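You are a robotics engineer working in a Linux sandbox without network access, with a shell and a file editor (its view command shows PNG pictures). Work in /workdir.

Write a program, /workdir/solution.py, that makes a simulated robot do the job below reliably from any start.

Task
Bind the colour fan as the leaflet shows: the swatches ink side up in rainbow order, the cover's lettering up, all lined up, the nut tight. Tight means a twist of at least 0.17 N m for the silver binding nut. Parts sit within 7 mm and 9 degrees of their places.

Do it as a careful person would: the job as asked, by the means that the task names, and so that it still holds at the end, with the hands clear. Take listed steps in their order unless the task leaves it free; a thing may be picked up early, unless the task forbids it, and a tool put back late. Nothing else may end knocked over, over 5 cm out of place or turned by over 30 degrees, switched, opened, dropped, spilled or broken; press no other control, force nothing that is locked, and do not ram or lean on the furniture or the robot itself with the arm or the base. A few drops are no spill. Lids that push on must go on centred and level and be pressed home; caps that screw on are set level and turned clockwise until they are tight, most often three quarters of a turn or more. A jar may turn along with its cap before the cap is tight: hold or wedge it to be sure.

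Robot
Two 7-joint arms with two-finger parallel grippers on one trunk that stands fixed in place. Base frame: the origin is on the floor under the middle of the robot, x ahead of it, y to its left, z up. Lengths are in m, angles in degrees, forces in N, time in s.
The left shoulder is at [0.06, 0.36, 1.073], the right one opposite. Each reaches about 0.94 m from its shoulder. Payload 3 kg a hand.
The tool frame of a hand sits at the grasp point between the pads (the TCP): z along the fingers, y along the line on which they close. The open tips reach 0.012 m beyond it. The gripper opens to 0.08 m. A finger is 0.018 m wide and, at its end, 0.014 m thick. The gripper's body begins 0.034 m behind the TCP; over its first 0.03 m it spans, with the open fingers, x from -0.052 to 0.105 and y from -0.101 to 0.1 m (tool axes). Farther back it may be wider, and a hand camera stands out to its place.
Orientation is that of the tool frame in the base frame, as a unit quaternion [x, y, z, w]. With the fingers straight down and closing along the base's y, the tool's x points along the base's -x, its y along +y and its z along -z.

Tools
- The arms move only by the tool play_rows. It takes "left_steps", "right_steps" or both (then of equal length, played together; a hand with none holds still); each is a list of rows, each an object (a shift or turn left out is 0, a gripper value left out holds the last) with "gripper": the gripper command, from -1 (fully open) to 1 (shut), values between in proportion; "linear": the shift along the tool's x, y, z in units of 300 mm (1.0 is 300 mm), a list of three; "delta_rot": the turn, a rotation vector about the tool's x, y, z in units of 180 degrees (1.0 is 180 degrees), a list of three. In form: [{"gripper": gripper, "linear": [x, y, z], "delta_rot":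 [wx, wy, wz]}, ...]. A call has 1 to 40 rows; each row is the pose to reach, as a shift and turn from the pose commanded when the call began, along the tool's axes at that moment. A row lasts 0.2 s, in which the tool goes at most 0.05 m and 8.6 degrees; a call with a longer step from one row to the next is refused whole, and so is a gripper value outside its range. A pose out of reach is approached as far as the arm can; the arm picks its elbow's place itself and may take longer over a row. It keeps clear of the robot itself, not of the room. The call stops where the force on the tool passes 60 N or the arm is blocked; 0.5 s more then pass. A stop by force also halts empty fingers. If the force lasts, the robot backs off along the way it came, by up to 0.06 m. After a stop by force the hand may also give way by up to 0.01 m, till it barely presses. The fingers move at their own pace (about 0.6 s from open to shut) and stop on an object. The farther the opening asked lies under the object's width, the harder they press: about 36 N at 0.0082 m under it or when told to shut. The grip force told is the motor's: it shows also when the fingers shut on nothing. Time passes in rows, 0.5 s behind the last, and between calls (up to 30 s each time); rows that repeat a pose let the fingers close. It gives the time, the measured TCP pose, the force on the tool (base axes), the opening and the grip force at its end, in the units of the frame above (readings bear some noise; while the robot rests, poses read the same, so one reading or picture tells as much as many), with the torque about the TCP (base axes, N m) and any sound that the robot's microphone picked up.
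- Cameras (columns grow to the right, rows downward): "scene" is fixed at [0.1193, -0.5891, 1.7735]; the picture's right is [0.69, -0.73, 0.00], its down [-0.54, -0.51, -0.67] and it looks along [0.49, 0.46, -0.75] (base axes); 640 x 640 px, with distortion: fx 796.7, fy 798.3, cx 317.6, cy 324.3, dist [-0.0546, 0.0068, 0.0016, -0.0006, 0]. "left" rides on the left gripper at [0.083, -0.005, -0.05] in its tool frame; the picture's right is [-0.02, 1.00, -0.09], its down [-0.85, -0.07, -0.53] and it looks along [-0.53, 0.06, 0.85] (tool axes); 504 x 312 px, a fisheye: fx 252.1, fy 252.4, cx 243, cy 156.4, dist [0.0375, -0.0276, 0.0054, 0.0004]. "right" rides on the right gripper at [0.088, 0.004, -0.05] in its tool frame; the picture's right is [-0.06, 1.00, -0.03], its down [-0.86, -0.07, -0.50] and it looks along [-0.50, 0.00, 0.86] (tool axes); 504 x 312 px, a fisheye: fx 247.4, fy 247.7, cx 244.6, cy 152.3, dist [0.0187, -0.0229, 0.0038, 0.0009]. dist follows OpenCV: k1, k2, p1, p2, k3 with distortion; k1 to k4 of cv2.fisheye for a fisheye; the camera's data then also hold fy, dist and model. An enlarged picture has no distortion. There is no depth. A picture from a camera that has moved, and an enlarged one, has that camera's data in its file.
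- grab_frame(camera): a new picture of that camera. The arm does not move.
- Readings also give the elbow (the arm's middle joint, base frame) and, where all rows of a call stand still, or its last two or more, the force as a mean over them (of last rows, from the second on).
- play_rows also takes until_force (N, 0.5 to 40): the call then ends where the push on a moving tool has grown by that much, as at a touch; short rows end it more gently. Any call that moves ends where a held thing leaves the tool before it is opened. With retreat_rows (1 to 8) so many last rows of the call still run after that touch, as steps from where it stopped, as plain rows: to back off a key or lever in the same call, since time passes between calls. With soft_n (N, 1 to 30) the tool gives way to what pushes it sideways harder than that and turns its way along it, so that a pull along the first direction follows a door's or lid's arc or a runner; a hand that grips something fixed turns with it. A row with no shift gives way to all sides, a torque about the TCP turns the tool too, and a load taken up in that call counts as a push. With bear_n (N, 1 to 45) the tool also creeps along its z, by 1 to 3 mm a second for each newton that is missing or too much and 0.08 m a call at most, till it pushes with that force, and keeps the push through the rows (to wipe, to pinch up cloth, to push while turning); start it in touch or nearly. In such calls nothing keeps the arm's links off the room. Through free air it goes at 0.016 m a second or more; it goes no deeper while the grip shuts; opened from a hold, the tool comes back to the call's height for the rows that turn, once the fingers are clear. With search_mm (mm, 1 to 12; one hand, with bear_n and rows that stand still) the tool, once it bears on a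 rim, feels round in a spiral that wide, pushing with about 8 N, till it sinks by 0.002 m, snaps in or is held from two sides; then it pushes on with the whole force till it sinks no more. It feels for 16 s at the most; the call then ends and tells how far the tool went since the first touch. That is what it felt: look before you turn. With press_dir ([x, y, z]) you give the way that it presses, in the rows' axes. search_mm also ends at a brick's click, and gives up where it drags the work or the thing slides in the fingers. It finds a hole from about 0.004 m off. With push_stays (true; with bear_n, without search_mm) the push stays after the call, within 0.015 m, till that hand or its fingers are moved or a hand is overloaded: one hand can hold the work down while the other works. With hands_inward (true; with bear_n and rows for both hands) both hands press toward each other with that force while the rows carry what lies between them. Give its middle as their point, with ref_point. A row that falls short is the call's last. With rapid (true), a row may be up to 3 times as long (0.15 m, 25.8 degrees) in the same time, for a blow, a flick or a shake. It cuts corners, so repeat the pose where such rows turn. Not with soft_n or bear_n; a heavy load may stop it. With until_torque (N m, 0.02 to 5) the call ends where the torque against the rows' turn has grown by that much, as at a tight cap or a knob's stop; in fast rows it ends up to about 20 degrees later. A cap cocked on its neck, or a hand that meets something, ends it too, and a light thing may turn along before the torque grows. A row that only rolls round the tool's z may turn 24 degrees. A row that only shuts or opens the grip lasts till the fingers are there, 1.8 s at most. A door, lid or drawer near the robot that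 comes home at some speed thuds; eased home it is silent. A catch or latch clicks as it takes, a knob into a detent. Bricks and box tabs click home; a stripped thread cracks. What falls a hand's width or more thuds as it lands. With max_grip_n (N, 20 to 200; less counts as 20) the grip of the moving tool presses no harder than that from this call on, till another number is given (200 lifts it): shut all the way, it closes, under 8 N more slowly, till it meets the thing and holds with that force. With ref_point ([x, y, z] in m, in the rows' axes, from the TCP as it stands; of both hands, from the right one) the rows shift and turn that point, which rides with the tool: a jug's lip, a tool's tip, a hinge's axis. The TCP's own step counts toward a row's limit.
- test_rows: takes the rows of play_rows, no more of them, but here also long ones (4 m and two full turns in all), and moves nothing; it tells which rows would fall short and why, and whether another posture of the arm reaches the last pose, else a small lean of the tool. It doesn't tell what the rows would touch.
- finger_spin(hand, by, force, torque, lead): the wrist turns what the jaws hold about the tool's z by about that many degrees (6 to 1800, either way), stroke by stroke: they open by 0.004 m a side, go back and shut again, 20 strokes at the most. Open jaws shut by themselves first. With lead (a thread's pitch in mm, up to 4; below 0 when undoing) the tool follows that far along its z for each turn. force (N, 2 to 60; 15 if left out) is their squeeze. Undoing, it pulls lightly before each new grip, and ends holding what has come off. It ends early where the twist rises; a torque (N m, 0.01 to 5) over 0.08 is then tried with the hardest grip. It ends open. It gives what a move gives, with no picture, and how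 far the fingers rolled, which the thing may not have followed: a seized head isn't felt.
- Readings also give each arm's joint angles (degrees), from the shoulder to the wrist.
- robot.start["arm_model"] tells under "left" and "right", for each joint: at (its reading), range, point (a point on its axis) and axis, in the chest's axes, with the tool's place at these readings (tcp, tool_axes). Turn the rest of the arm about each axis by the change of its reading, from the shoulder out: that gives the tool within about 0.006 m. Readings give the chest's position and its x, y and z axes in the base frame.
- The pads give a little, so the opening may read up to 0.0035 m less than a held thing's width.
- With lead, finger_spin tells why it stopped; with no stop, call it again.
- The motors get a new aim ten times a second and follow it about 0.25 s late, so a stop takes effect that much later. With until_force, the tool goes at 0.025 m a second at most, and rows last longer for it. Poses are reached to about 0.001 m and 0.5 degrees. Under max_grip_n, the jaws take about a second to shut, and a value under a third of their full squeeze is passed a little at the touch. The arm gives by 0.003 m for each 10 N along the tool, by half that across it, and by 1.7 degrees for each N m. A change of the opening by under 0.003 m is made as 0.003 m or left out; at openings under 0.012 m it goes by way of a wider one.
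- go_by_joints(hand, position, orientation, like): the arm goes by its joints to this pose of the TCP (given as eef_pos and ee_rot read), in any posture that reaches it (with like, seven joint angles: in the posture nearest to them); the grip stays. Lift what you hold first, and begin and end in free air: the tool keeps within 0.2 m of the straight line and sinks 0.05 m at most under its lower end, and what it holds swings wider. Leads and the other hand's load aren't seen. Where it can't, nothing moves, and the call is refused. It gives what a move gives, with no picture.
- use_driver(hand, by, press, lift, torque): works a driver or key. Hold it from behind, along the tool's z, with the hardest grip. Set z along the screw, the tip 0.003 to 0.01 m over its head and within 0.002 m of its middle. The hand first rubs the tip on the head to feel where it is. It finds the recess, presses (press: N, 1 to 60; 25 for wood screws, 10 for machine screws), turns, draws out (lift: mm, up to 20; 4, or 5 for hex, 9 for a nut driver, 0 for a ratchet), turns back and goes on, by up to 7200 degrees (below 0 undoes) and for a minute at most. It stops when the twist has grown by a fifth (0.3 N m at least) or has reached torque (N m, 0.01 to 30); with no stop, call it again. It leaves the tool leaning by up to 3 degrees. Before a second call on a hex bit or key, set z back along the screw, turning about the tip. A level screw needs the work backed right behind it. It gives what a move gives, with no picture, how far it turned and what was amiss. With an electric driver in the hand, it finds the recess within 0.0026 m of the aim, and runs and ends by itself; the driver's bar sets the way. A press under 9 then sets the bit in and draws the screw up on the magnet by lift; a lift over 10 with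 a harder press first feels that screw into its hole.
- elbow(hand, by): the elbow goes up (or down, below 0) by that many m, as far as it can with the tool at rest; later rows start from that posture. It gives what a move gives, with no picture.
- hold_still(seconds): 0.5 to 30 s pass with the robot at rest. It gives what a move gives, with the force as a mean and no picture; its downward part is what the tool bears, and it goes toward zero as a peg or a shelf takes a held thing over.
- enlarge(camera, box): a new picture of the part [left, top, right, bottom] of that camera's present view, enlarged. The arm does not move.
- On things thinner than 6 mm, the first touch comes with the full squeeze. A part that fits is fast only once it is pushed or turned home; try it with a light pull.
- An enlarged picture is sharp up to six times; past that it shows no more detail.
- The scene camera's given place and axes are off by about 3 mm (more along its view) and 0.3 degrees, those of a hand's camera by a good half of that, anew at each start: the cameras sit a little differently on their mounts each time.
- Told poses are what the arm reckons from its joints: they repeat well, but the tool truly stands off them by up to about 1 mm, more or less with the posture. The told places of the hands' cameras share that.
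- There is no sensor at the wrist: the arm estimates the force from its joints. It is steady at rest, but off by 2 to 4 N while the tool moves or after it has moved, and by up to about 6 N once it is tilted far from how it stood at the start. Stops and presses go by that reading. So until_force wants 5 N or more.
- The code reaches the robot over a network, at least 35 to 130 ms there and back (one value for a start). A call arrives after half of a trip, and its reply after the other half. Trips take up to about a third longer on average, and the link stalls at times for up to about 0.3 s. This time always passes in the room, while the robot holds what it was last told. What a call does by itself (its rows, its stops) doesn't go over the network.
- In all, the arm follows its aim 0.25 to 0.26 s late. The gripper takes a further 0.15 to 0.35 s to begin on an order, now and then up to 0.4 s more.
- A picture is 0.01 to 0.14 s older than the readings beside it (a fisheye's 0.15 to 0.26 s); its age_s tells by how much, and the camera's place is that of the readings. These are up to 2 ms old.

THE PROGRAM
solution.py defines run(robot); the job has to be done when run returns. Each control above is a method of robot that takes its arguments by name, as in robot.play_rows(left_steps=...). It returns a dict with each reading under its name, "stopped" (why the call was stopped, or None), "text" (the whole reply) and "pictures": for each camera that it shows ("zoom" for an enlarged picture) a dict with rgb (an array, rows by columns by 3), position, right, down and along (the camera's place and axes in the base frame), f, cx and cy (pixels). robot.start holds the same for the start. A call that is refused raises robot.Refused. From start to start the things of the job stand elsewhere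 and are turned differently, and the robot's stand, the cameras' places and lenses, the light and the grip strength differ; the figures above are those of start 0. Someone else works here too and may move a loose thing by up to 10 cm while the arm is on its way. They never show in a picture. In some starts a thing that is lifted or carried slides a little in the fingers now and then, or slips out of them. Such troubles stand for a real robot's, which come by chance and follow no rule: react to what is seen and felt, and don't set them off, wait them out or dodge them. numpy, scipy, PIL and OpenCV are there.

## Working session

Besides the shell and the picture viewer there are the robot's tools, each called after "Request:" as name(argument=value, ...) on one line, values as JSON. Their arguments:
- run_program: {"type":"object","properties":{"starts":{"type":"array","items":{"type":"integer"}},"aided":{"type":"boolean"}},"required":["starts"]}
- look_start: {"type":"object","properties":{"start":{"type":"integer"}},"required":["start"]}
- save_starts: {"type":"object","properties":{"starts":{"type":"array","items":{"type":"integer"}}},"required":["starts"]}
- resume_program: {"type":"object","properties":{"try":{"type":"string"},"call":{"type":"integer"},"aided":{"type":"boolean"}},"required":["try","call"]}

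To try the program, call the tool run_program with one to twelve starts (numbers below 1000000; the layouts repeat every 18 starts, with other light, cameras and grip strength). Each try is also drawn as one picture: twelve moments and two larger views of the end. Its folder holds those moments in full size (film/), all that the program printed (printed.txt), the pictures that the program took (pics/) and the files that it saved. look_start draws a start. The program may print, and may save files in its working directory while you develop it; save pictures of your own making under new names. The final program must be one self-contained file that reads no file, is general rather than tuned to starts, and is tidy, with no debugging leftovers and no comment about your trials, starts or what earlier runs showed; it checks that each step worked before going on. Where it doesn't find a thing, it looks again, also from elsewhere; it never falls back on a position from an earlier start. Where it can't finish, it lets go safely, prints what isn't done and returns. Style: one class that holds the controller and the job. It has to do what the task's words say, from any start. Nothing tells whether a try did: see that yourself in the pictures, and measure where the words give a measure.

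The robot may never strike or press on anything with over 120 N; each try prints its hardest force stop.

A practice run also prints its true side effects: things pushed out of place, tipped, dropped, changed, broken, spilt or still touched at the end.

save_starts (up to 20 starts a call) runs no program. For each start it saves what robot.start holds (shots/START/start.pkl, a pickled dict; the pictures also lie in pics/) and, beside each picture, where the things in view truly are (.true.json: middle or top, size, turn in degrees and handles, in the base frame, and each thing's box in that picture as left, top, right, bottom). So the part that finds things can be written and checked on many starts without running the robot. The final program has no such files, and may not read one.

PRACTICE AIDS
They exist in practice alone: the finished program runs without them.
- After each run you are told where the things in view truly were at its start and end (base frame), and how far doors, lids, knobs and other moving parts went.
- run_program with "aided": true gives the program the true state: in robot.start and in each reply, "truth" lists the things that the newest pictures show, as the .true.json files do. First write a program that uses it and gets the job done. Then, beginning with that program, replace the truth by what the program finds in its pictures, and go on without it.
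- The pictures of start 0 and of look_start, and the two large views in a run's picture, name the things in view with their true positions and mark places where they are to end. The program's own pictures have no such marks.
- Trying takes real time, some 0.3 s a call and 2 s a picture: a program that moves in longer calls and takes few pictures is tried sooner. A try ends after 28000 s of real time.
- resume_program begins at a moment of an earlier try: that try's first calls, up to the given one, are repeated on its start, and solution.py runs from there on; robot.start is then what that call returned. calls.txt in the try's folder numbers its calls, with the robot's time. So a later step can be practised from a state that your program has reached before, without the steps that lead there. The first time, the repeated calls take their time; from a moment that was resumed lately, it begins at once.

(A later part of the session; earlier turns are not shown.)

View /workdir/view/sheet0.png

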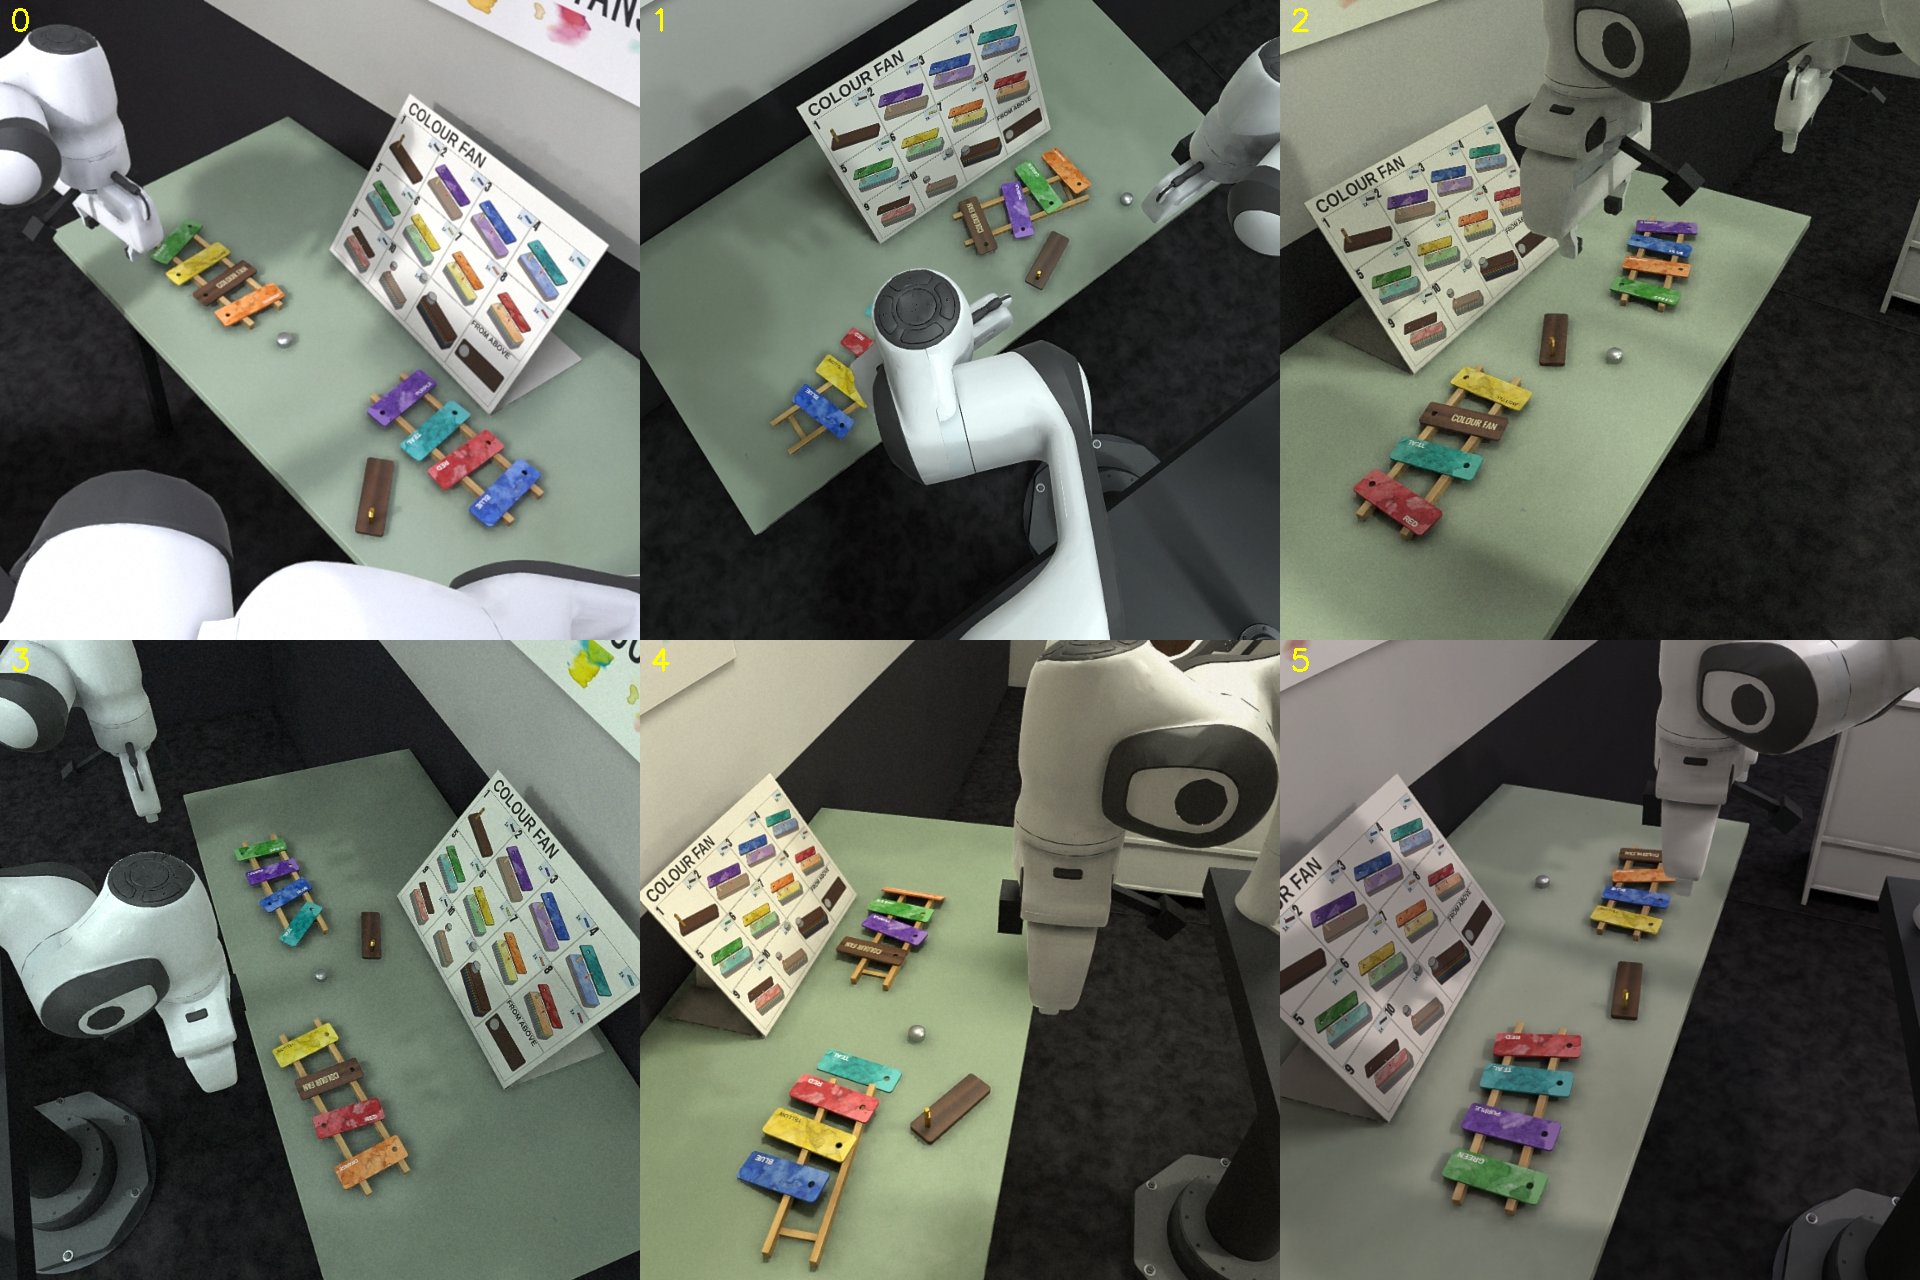

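View /workdir/view/sheet1.png

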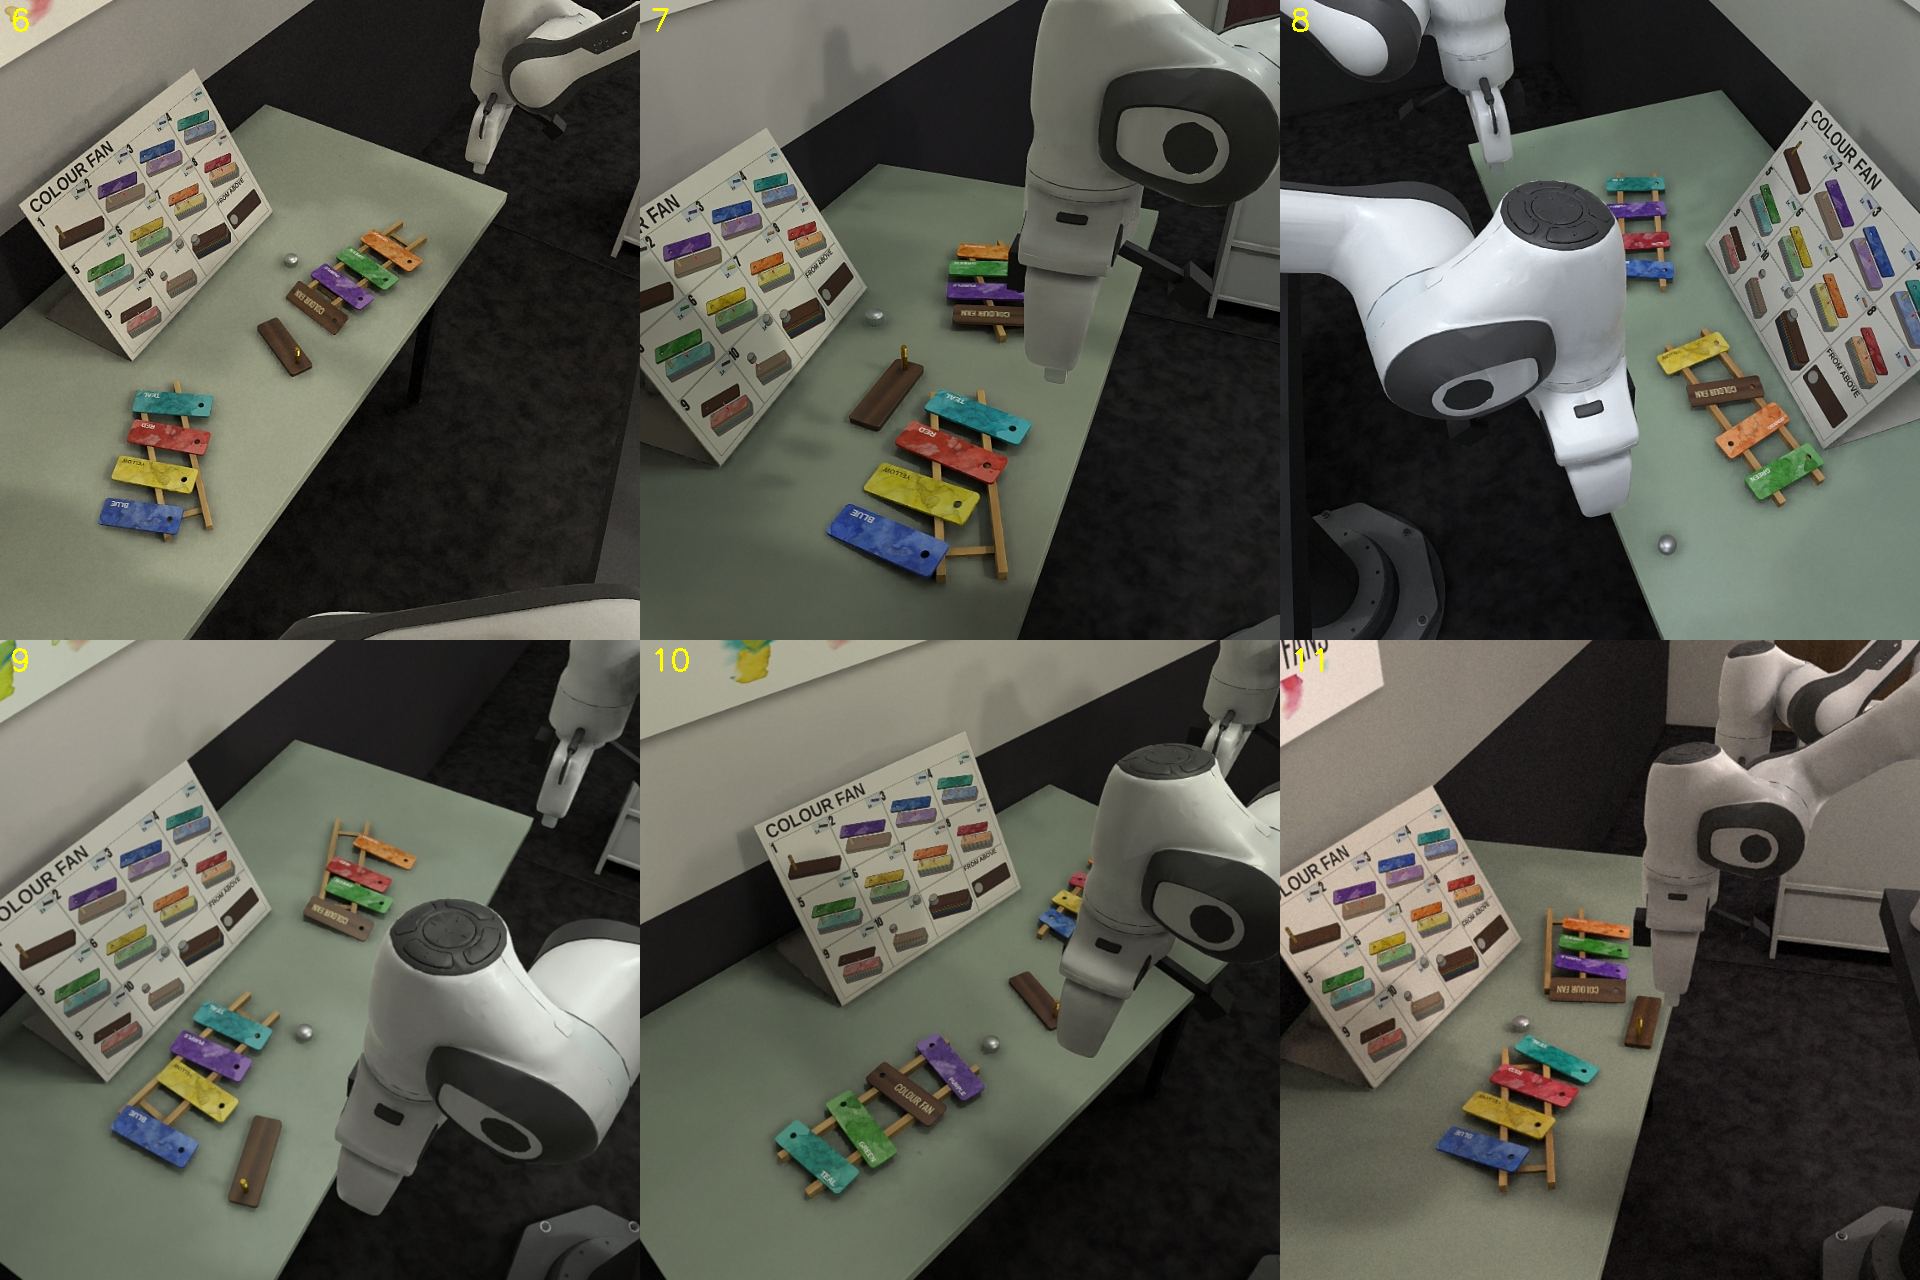

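View /workdir/view/sheet2.png

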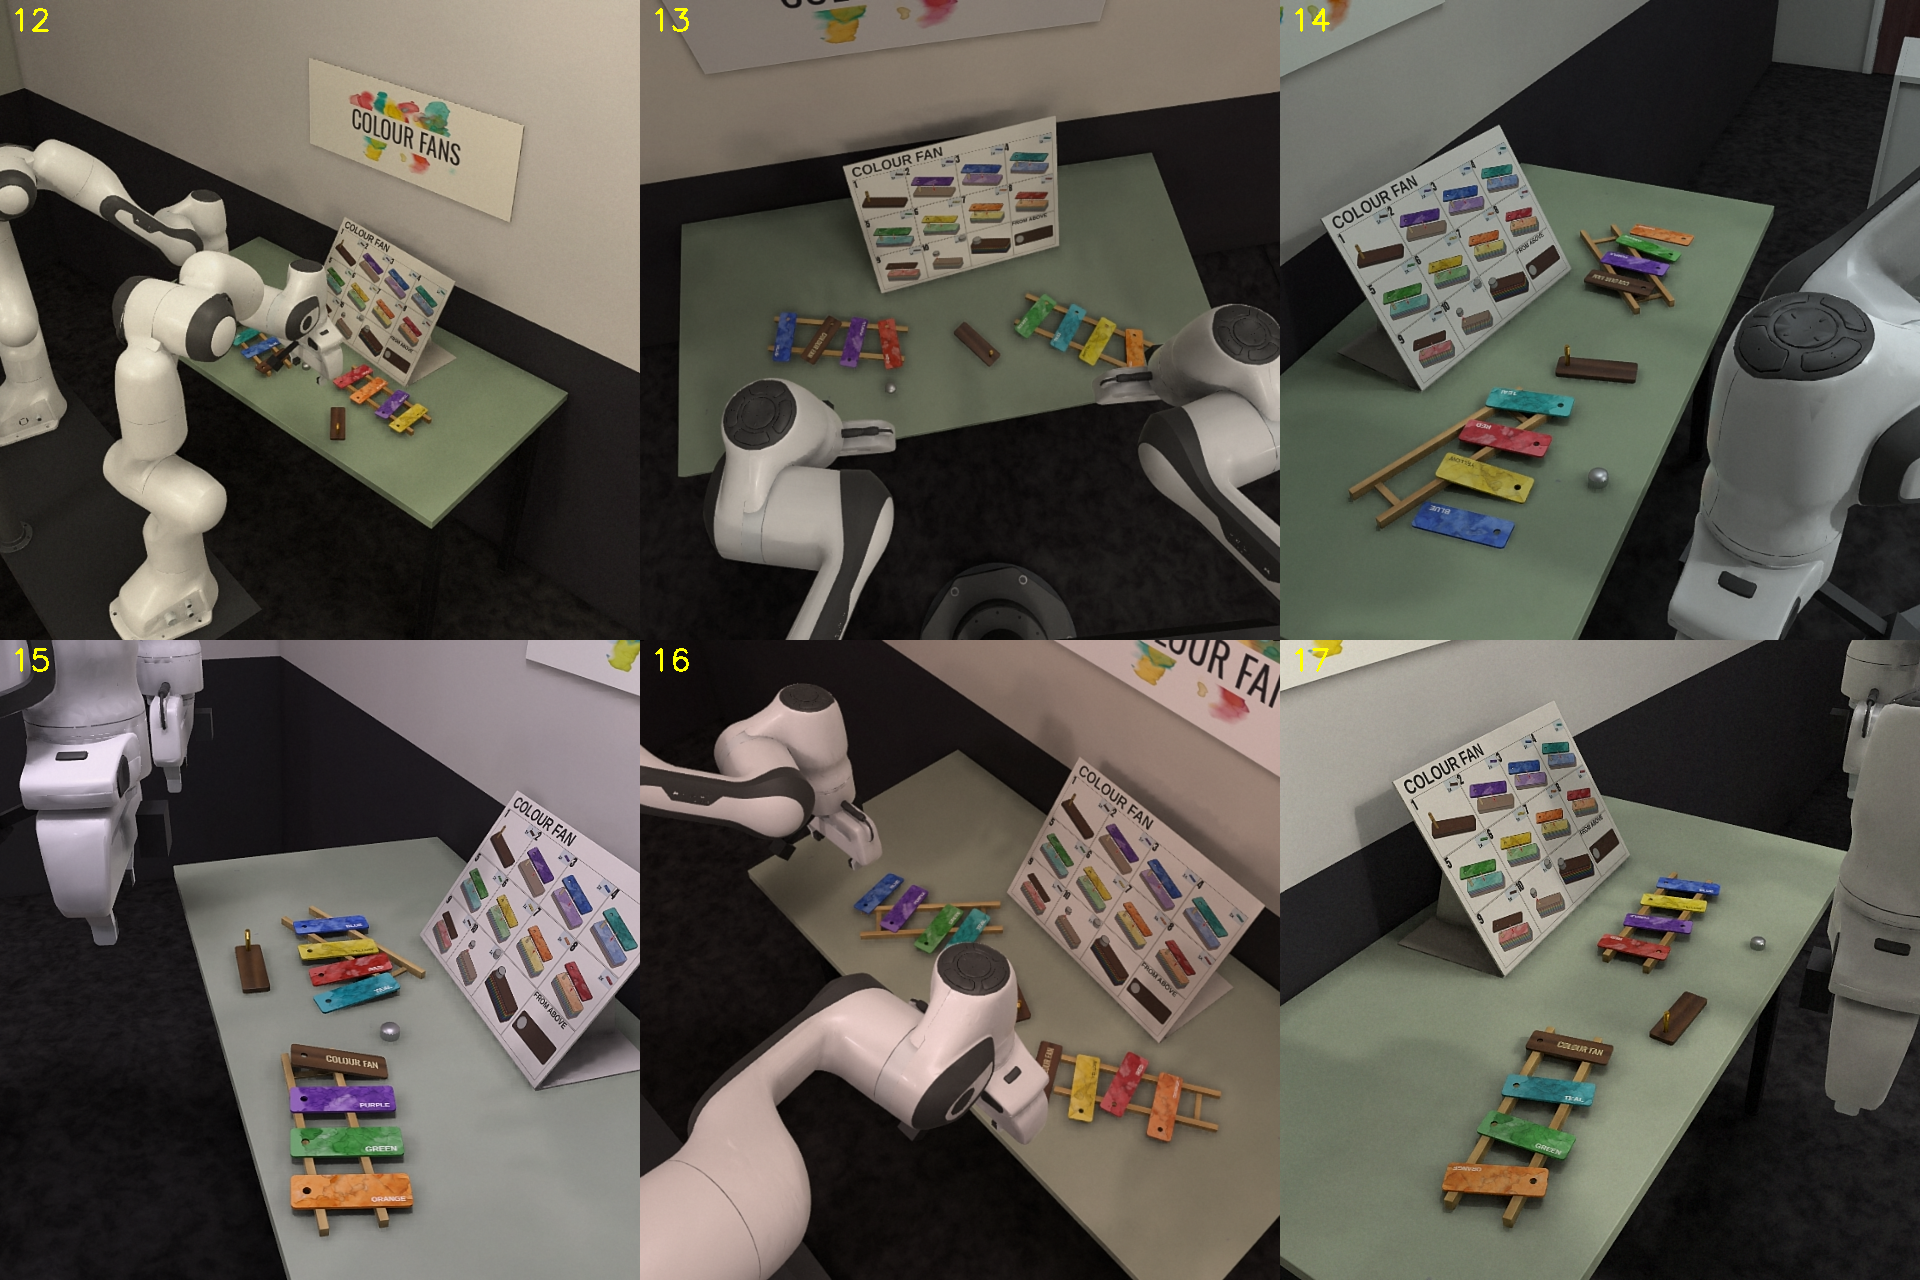

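Request:
save_starts(starts=[18,19,20,21,22,23,24,25,26,27,28,29,30,31,32,33,34,35,36,37])

```text
shots/18: start.pkl, pics/000_scene.true.json, pics/000_right.true.json, pics/000_left.true.json
shots/19: start.pkl, pics/000_scene.true.json, pics/000_right.true.json, pics/000_left.true.json
shots/20: start.pkl, pics/000_scene.true.json, pics/000_right.true.json, pics/000_left.true.json
shots/21: start.pkl, pics/000_scene.true.json, pics/000_right.true.json, pics/000_left.true.json
shots/22: start.pkl, pics/000_scene.true.json, pics/000_right.true.json, pics/000_left.true.json
shots/23: start.pkl, pics/000_scene.true.json, pics/000_right.true.json, pics/000_left.true.json
shots/24: start.pkl, pics/000_scene.true.json, pics/000_right.true.json, pics/000_left.true.json
shots/25: start.pkl, pics/000_scene.true.json, pics/000_right.true.json, pics/000_left.true.json
shots/26: start.pkl, pics/000_scene.true.json, pics/000_right.true.json, pics/000_left.true.json
shots/27: start.pkl, pics/000_scene.true.json, pics/000_right.true.json, pics/000_left.true.json
shots/28: start.pkl, pics/000_scene.true.json, pics/000_right.true.json, pics/000_left.true.json
shots/29: start.pkl, pics/000_scene.true.json, pics/000_right.true.json, pics/000_left.true.json
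shots/30: start.pkl, pics/000_scene.true.json, pics/000_right.true.json, pics/000_left.true.json
shots/31: start.pkl, pics/000_scene.true.json, pics/000_right.true.json, pics/000_left.true.json
shots/32: start.pkl, pics/000_scene.true.json, pics/000_right.true.json, pics/000_left.true.json
shots/33: start.pkl, pics/000_scene.true.json, pics/000_right.true.json, pics/000_left.true.json
shots/34: start.pkl, pics/000_scene.true.json, pics/000_right.true.json, pics/000_left.true.json
shots/35: start.pkl, pics/000_scene.true.json, pics/000_right.true.json, pics/000_left.true.json
shots/36: start.pkl, pics/000_scene.true.json, pics/000_right.true.json, pics/000_left.true.json
shots/37: start.pkl, pics/000_scene.true.json, pics/000_right.true.json, pics/000_left.true.json
```

Request:
look_start(start=1)

```text
clock: 0.0
left_eef_pos: [0.497, 0.1805, 1.0512]
left_ee_rot: [0.001, 1.0, 0.0, 0.0]
left_contact_force: [0.0, 0.0, 0.0]
left_moment: [0.0, 0.0, 0.0]
left_width: 0.08
left_grasp_force: 0.0
left_joint angles: [16.0, -11.6, 6.1, 134.6, 1.4, 56.9, 21.2]
left_elbow: [0.074, 0.3468, 1.3991]
right_eef_pos: [0.5017, -0.261, 1.0226]
right_ee_rot: [0.0, 1.0, 0.0, 0.0]
right_contact_force: [0.0, 0.0, 0.0]
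right_moment: [0.0, 0.0, 0.0]
right_width: 0.08
right_grasp_force: 0.0
right_joint angles: [5.7, -12.9, 6.8, 140.5, 1.9, 52.3, 11.2]
right_elbow: [0.068, -0.3489, 1.399]
chest position: [0.0001, -0.0002, 1.0729]
chest axes: [[1.0, 0.0, 0.0], [0.0, 1.0, 0.0], [0.0, 0.0, 1.0]]
pictures: runs/003_start1/pics/000_scene.png, runs/003_start1/pics/000_right.png, runs/003_start1/pics/000_left.png
```

```bash
cd /workdir; cat > t_sheet.py <<'E'
import pickle,json,numpy as np,cv2,sys
ims=[]
S=[int(a) for a in sys.argv[1:]]
for s in S:
    d=pickle.load(open(f'shots/{s}/start.pkl','rb'))
    im=d['pictures']['scene']['rgb'][:,:,::-1].copy()
    cv2.putText(im,str(s),(10,30),0,1,(0,255,255),2)
    ims.append(im)
    th={}
    for c in ['scene','left','right']:
        for t in json.load(open(f'shots/{s}/pics/000_{c}.true.json'))['things']:
            th[(t['name'],tuple(t['centre']))]=t
    print('==',s,d['left_eef_pos'],d['right_eef_pos'],d['pictures']['scene']['position'],d['chest position'])
    for t in th.values(): print('   ',t['name'],t['centre'],t['size'],t['yaw'],t['tilt'],t['foot_top_z'])
cv2.imwrite(f'view/sheet.png',np.vstack([np.hstack(ims[0:3]),np.hstack(ims[3:6])]))
E
python3 t_sheet.py 18 19 22 36 37 32
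```

```text
== 18 [0.591, 0.2454, 1.0427] [0.572, -0.3156, 1.0087] [0.1667 1.387  1.7275] [0.0, -0.0001, 1.0732]
    fan back cover [0.602, -0.249, 0.761] [0.124, 0.041, 0.046] 33.0 0 [0.738, 0.784]
    purple swatch [0.76, -0.17, 0.753] [0.124, 0.041, 0.003] -4.0 0 [0.751, 0.754]
    blue swatch [0.731, -0.387, 0.753] [0.124, 0.041, 0.003] 177.0 0 [0.751, 0.754]
    teal swatch [0.747, -0.247, 0.753] [0.124, 0.041, 0.003] 177.0 0 [0.751, 0.754]
    green swatch [0.751, 0.374, 0.753] [0.124, 0.041, 0.003] -164.0 0 [0.751, 0.754]
    yellow swatch [0.74, 0.298, 0.753] [0.124, 0.041, 0.003] -3.0 0 [0.751, 0.754]
    orange swatch [0.734, 0.154, 0.753] [0.124, 0.041, 0.003] -11.0 0 [0.751, 0.754]
    red swatch [0.737, -0.312, 0.753] [0.124, 0.041, 0.003] 170.0 0 [0.751, 0.754]
    fan front cover [0.739, 0.225, 0.753] [0.124, 0.041, 0.004] -1.0 0 [0.751, 0.755]
    silver binding nut [0.721, 0.056, 0.747] [0.026, 0.026, 0.019] -83.0 0 [0.738, 0.756]
    drying rack [0.749, -0.28, 0.744] [0.292, 0.076, 0.013] -96.0 0 [0.738, 0.751]
    drying rack [0.747, 0.262, 0.744] [0.292, 0.076, 0.013] -94.0 0 [0.738, 0.751]
== 19 [0.5927, 0.2224, 0.9745] [0.4825, -0.2796, 0.9901] [0.0204 0.5773 1.3327] [0.0001, -0.0, 1.073]
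    fan back cover [0.598, -0.114, 0.754] [0.119, 0.04, 0.044] -64.0 0 [0.732, 0.776]
    purple swatch [0.715, -0.125, 0.746] [0.119, 0.04, 0.003] -21.0 0 [0.745, 0.748]
    blue swatch [0.596, 0.393, 0.746] [0.119, 0.04, 0.003] 19.0 0 [0.745, 0.748]
    teal swatch [0.663, 0.2, 0.733] [0.119, 0.04, 0.003] 18.0 0 [0.732, 0.735]
    green swatch [0.731, -0.189, 0.746] [0.119, 0.04, 0.003] -1.0 0 [0.745, 0.748]
    yellow swatch [0.618, 0.33, 0.746] [0.119, 0.04, 0.003] 19.0 0 [0.745, 0.748]
    orange swatch [0.729, -0.256, 0.746] [0.119, 0.04, 0.003] -1.0 12 [0.732, 0.759]
    red swatch [0.641, 0.267, 0.746] [0.119, 0.04, 0.003] 20.0 12 [0.732, 0.76]
    fan front cover [0.732, -0.041, 0.747] [0.119, 0.04, 0.004] -13.0 0 [0.745, 0.749]
    silver binding nut [0.611, -0.322, 0.74] [0.025, 0.025, 0.018] -1.0 0 [0.732, 0.749]
    drying rack [0.602, 0.349, 0.738] [0.269, 0.07, 0.013] -89.0 0 [0.732, 0.745]
    drying rack [0.716, -0.137, 0.738] [0.269, 0.07, 0.013] -103.0 0 [0.732, 0.745]
== 22 [0.4703, 0.2448, 1.0882] [0.668, -0.1883, 1.0665] [0.5516 0.6066 1.6034] [-0.0, -0.0001, 1.0729]
    fan back cover [0.625, 0.208, 0.766] [0.125, 0.042, 0.047] -126.0 0 [0.742, 0.789]
    purple swatch [0.787, -0.162, 0.759] [0.125, 0.042, 0.003] -21.0 0 [0.757, 0.76]
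    blue swatch [0.821, 0.35, 0.756] [0.125, 0.042, 0.003] -14.0 11 [0.742, 0.771]
    teal swatch [0.771, 0.16, 0.744] [0.125, 0.042, 0.003] -13.0 0 [0.742, 0.745]
    green swatch [0.788, -0.222, 0.759] [0.125, 0.042, 0.003] -11.0 0 [0.757, 0.76]
    yellow swatch [0.805, 0.287, 0.759] [0.125, 0.042, 0.003] -14.0 0 [0.757, 0.76]
    orange swatch [0.775, -0.287, 0.753] [0.125, 0.042, 0.003] -7.0 28 [0.742, 0.764]
    red swatch [0.789, 0.224, 0.759] [0.125, 0.042, 0.003] -14.0 0 [0.757, 0.76]
    fan front cover [0.813, -0.094, 0.759] [0.125, 0.042, 0.004] -11.0 0 [0.757, 0.761]
    silver binding nut [0.698, 0.08, 0.752] [0.026, 0.026, 0.019] -172.0 0 [0.742, 0.761]
    drying rack [0.782, -0.146, 0.75] [0.259, 0.068, 0.015] -98.0 0 [0.742, 0.757]
    colour fan leaflet [1.001, -0.088, 0.867] [0.395, 0.181, 0.25] -96.0 0 [0.742, 0.992]
== 36 [0.5305, 0.1658, 1.0539] [0.5596, -0.3097, 0.9816] [0.5868 0.6222 1.599 ] [0.0001, -0.0, 1.0728]
    fan back cover [0.602, -0.249, 0.761] [0.124, 0.041, 0.046] 33.0 0 [0.738, 0.784]
    purple swatch [0.76, -0.17, 0.753] [0.124, 0.041, 0.003] -4.0 0 [0.751, 0.754]
    blue swatch [0.731, -0.387, 0.753] [0.124, 0.041, 0.003] 177.0 0 [0.751, 0.754]
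    teal swatch [0.747, -0.247, 0.753] [0.124, 0.041, 0.003] 177.0 0 [0.751, 0.754]
    green swatch [0.751, 0.374, 0.753] [0.124, 0.041, 0.003] -164.0 0 [0.751, 0.754]
    yellow swatch [0.74, 0.298, 0.753] [0.124, 0.041, 0.003] -3.0 0 [0.751, 0.754]
    orange swatch [0.734, 0.154, 0.753] [0.124, 0.041, 0.003] -11.0 0 [0.751, 0.754]
    red swatch [0.737, -0.312, 0.753] [0.124, 0.041, 0.003] 170.0 0 [0.751, 0.754]
    fan front cover [0.739, 0.225, 0.753] [0.124, 0.041, 0.004] -1.0 0 [0.751, 0.755]
    silver binding nut [0.721, 0.056, 0.747] [0.026, 0.026, 0.019] -83.0 0 [0.738, 0.756]
    drying rack [0.749, -0.28, 0.744] [0.292, 0.076, 0.013] -96.0 0 [0.738, 0.751]
    drying rack [0.747, 0.262, 0.744] [0.292, 0.076, 0.013] -94.0 0 [0.738, 0.751]
== 37 [0.6362, 0.1439, 0.9769] [0.5217, -0.3041, 1.0677] [ 0.3119 -0.9665  1.5509] [-0.0001, -0.0001, 1.0729]
    fan back cover [0.598, -0.113, 0.754] [0.119, 0.04, 0.044] -64.0 0 [0.732, 0.776]
    purple swatch [0.715, -0.125, 0.746] [0.119, 0.04, 0.003] -21.0 0 [0.745, 0.748]
    blue swatch [0.596, 0.393, 0.746] [0.119, 0.04, 0.003] 19.0 0 [0.745, 0.748]
    teal swatch [0.663, 0.198, 0.733] [0.119, 0.04, 0.003] 18.0 0 [0.732, 0.735]
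    green swatch [0.731, -0.189, 0.746] [0.119, 0.04, 0.003] -1.0 0 [0.745, 0.748]
    yellow swatch [0.618, 0.33, 0.746] [0.119, 0.04, 0.003] 19.0 0 [0.745, 0.748]
    orange swatch [0.729, -0.256, 0.746] [0.119, 0.04, 0.003] -1.0 12 [0.732, 0.759]
    red swatch [0.641, 0.267, 0.746] [0.119, 0.04, 0.003] 20.0 12 [0.732, 0.76]
    fan front cover [0.732, -0.041, 0.747] [0.119, 0.04, 0.004] -13.0 0 [0.745, 0.749]
    silver binding nut [0.611, -0.322, 0.74] [0.025, 0.025, 0.018] -1.0 0 [0.732, 0.749]
    drying rack [0.602, 0.349, 0.738] [0.269, 0.07, 0.013] -89.0 0 [0.732, 0.745]
    drying rack [0.716, -0.137, 0.738] [0.269, 0.07, 0.013] -103.0 0 [0.732, 0.745]
    colour fan leaflet [0.916, -0.074, 0.867] [0.427, 0.196, 0.27] -88.0 0 [0.732, 1.002]
== 32 [0.4829, 0.3133, 1.0351] [0.6199, -0.2241, 1.0683] [0.4603 0.8992 1.3791] [-0.0001, 0.0001, 1.0729]
    fan back cover [0.729, 0.197, 0.754] [0.124, 0.041, 0.046] -160.0 0 [0.73, 0.777]
    purple swatch [0.81, -0.093, 0.746] [0.124, 0.041, 0.003] 5.0 0 [0.745, 0.748]
    blue swatch [0.73, 0.537, 0.732] [0.124, 0.041, 0.003] 13.0 0 [0.73, 0.734]
    teal swatch [0.771, 0.318, 0.746] [0.124, 0.041, 0.003] 18.0 0 [0.745, 0.748]
    green swatch [0.816, -0.165, 0.742] [0.124, 0.041, 0.003] 4.0 9 [0.73, 0.753]
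    yellow swatch [0.746, 0.467, 0.741] [0.124, 0.041, 0.003] 13.0 8 [0.73, 0.752]
    orange swatch [0.821, -0.236, 0.732] [0.124, 0.041, 0.003] 5.0 0 [0.73, 0.734]
    red swatch [0.761, 0.397, 0.746] [0.124, 0.041, 0.003] 13.0 0 [0.745, 0.748]
    fan front cover [0.804, -0.022, 0.747] [0.124, 0.041, 0.004] 5.0 0 [0.745, 0.749]
    silver binding nut [0.617, 0.393, 0.74] [0.026, 0.026, 0.019] 94.0 0 [0.73, 0.749]
    drying rack [0.83, -0.089, 0.738] [0.287, 0.075, 0.014] -41.0 0 [0.731, 0.745]
```

View /workdir/view/sheet.png

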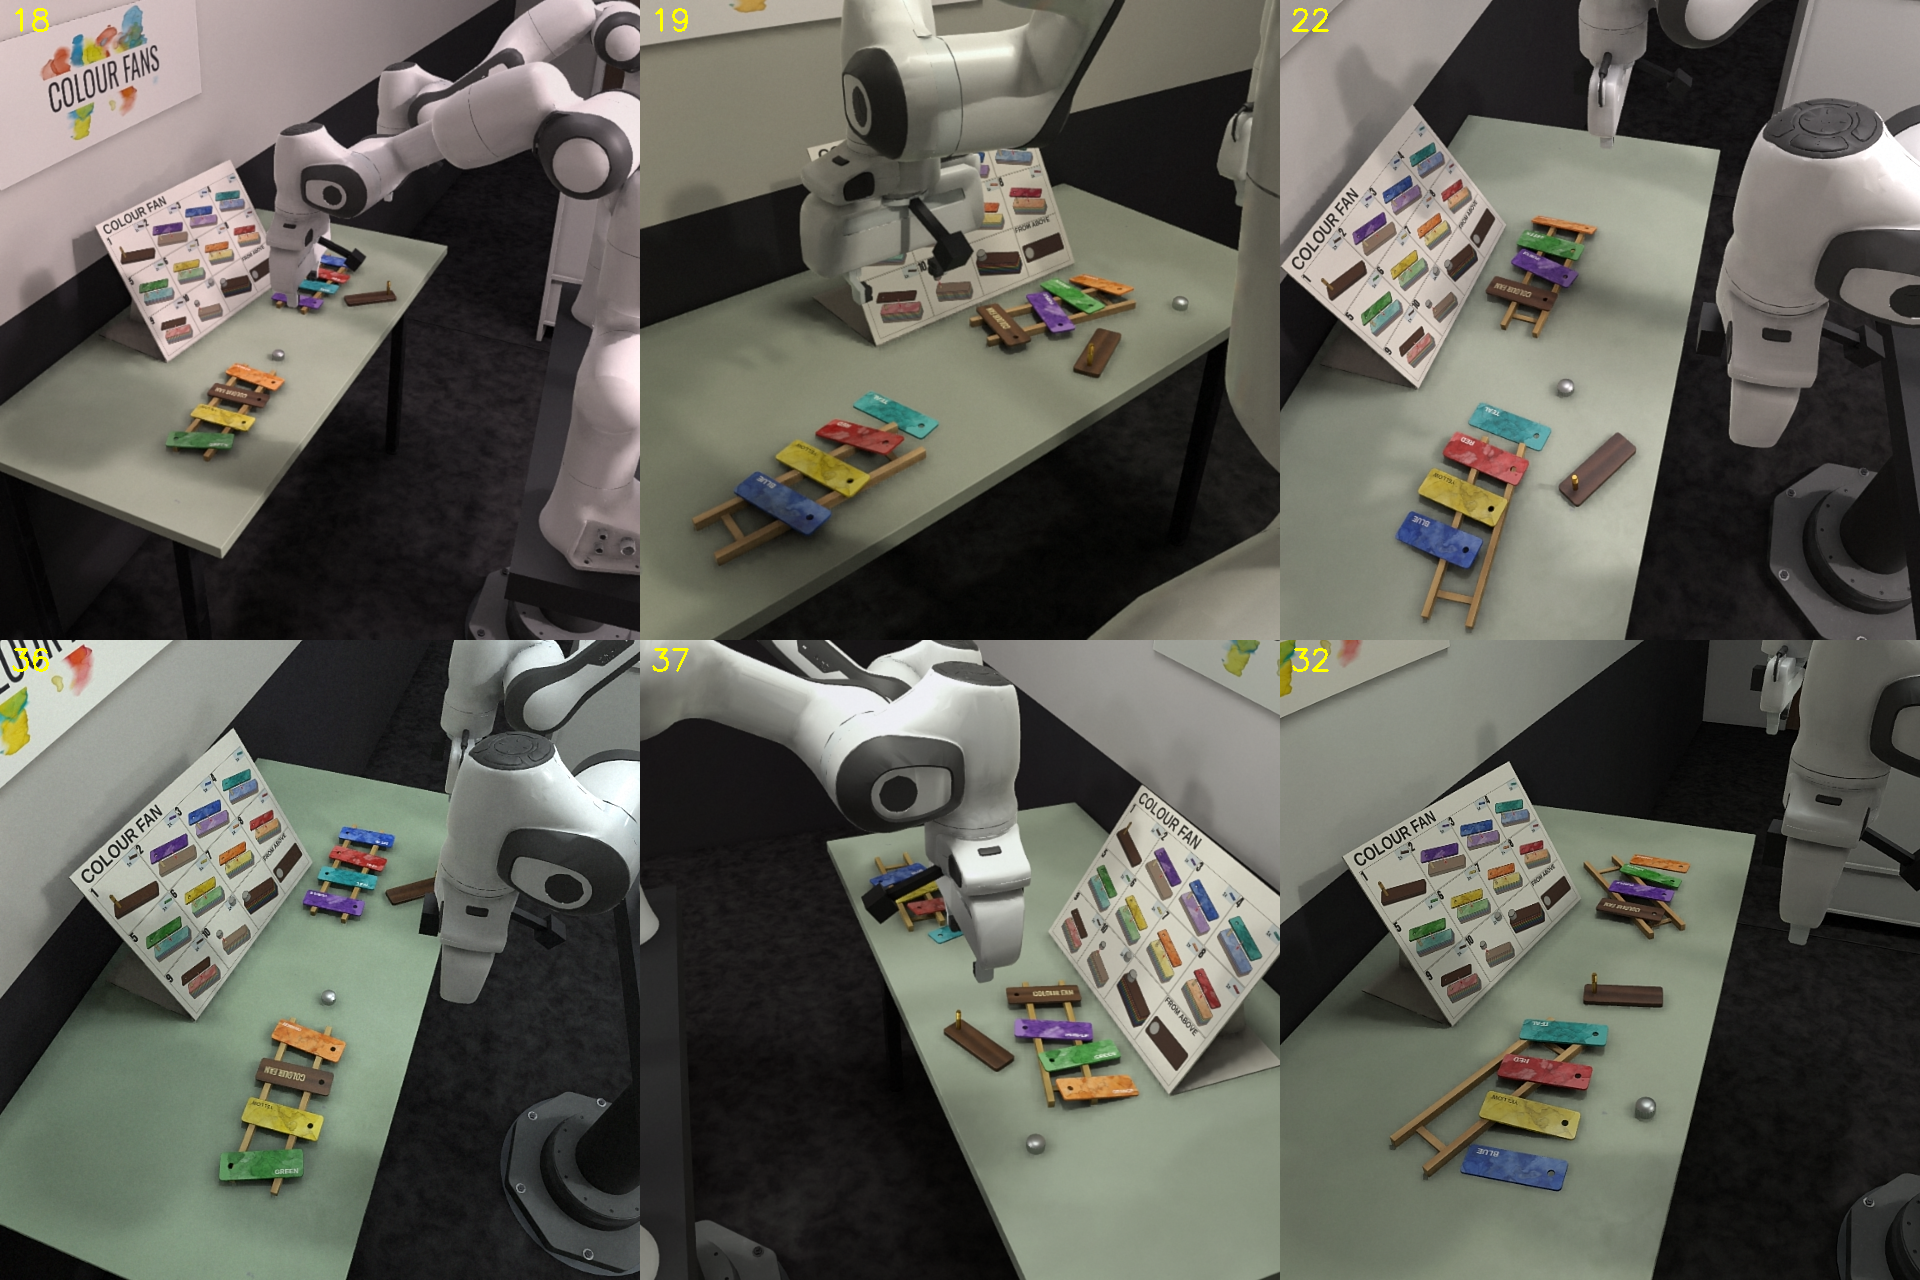

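View /workdir/runs/003_start1/pics/000_scene.png

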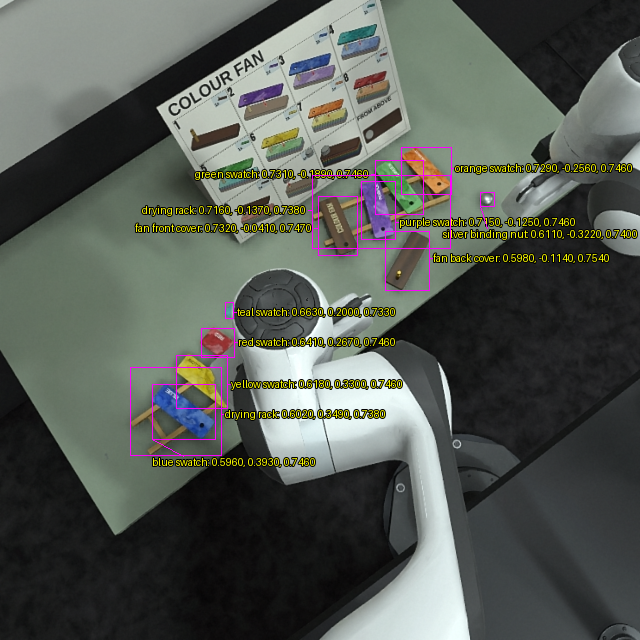

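```bash
cd /workdir; cat > lib0.py <<'E'
import numpy as np, cv2, pickle
from scipy.spatial.transform import Rotation as Rot
DOWN=np.array([[-1.,0,0],[0,1,0],[0,0,-1]])
def Rz(d): return Rot.from_euler('z',d,degrees=True).as_matrix()
def Ry(d): return Rot.from_euler('y',d,degrees=True).as_matrix()
def Rx(d): return Rot.from_euler('x',d,degrees=True).as_matrix()
def project(c,P):
    P=np.atleast_2d(P)-c['position']
    x,y,z=P@c['right'],P@c['down'],P@c['along']
    m=c.get('model'); fy=c.get('fy',c['f'])
    if m=='fisheye':
        r=np.hypot(x,y); th=np.arctan2(r,z); k=c['dist']
        d=th*(1+k[0]*th**2+k[1]*th**4+k[2]*th**6+k[3]*th**8)/np.maximum(r,1e-9)
        return np.stack([c['f']*x*d+c['cx'],fy*y*d+c['cy']],1)
    a,b=x/z,y/z
    if m=='radial':
        k1,k2,p1,p2,k3=c['dist']; r2=a*a+b*b; s=1+k1*r2+k2*r2**2+k3*r2**3
        a,b=a*s+2*p1*a*b+p2*(r2+2*a*a),b*s+p1*(r2+2*b*b)+2*p2*a*b
    return np.stack([c['f']*a+c['cx'],fy*b+c['cy']],1)
class B:
    def __init__(s,robot):
        s.r=robot; s.last=robot.start; s.n=0; s.truth={}; s.note(robot.start)
    def note(s,r):
        if 'left_eef_pos' in r: s.last=r
        for t in r.get('truth',[]) or []: s.truth[t['name']]=t
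        return r
    def pose(s,h): return np.array(s.last[h+'_eef_pos']),Rot.from_quat(s.last[h+'_ee_rot']).as_matrix()
    def move(s,h,p,R=None,grip=None,step=0.04,turn=8,hold=0,**kw):
        p0,R0=s.pose(h)
        if R is None: R=R0
        d=R0.T@(np.array(p)-p0); w=Rot.from_matrix(R0.T@R).as_rotvec()
        n=int(max(1,np.ceil(np.linalg.norm(d)/step),np.ceil(np.degrees(np.linalg.norm(w))/turn)))
        rows=[{'linear':list(d*i/n/0.3),'delta_rot':list(w*i/n/np.pi)} for i in list(range(1,n+1))+[n]*hold]
        if grip is not None:
            for r in rows: r['gripper']=float(np.clip(1-2*grip/0.08,-1,1))
        r=s.note(s.r.play_rows(**{h+'_steps':rows},**kw))
        p1,R1=s.pose(h)
        print('move',h,np.round(p,4),'err mm',np.round((p1-p)*1e3,1),'deg',round(np.degrees(Rot.from_matrix(R1.T@R).magnitude()),2),'F',r[h+'_contact_force'],'M',r[h+'_moment'],'w',r[h+'_width'],r[h+'_grasp_force'],r['stopped'],'t',r['clock'])
        return r
    def save(s,name,r):
        s.n+=1
        pickle.dump({'reply':r,'last':{k:v for k,v in s.last.items() if k!='pictures'}},open(f'{s.n:03d}_{name}.pkl','wb'))
    def zoom(s,cam,c,P,half,name):
        u=project(c,P)[0]
        r=s.note(s.r.enlarge(camera=cam,box=[int(u[0]-half),int(u[1]-half),int(u[0]+half),int(u[1]+half)]))
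        s.save(name,r); return r
E
cat lib0.py > solution.py; cat >> solution.py <<'E'
def show(r):
    for k,v in r.items():
        if k=='pictures':
            for c,p in v.items(): print('  pic',c,{a:(b if a!='rgb' else b.shape) for a,b in p.items()})
        else: print('  ',k,repr(v)[:1500])
def run(robot):
    b=B(robot)
    print(dir(robot))
    T=b.truth
    r=robot.enlarge(camera='scene',box=[320,90,620,420]); show(r)
    bc=np.array(T['fan back cover']['centre'])
    r=b.move('right',bc+[0,0,0.12],DOWN); show(r)
    r=b.note(robot.grab_frame(camera='right')); show(r); b.save('r',r)
    c=r['pictures']['right']
    show(b.zoom('right',c,bc,100,'back'))
    y=np.radians(T['fan back cover']['yaw'])
    b.zoom('right',c,bc-0.047*np.array([np.cos(y),np.sin(y),0]),40,'post')
    show(robot.enlarge(camera='right',box=[0,0,504,312]))
    show(robot.enlarge(camera='right',box=[100,100,400,150]))
    nut=np.array(T['silver binding nut']['centre'])
    b.move('left',nut+[-0.05,0,0.1],DOWN)
    b.move('left',nut+[-0.05,0,0.04],DOWN)
    r=b.note(robot.grab_frame(camera='left')); c=r['pictures']['left']; b.save('l',r)
    b.zoom('left',c,nut,35,'nut')
    b.move('left',nut+[-0.05,0,0.1],DOWN)
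    o=np.array(T['fan front cover']['centre'])
    b.move('left',o+[0,0,0.1],DOWN)
    r=b.note(robot.grab_frame(camera='left')); c=r['pictures']['left']; b.save('l',r)
    b.zoom('left',c,o,120,'cover')
    show(robot.test_rows(left_steps=[{'linear':[-0.2,0,0]},{'linear':[-0.4,0,0]},{'linear':[-0.6,0,0]}]))
E
```

```text
(no output)
```

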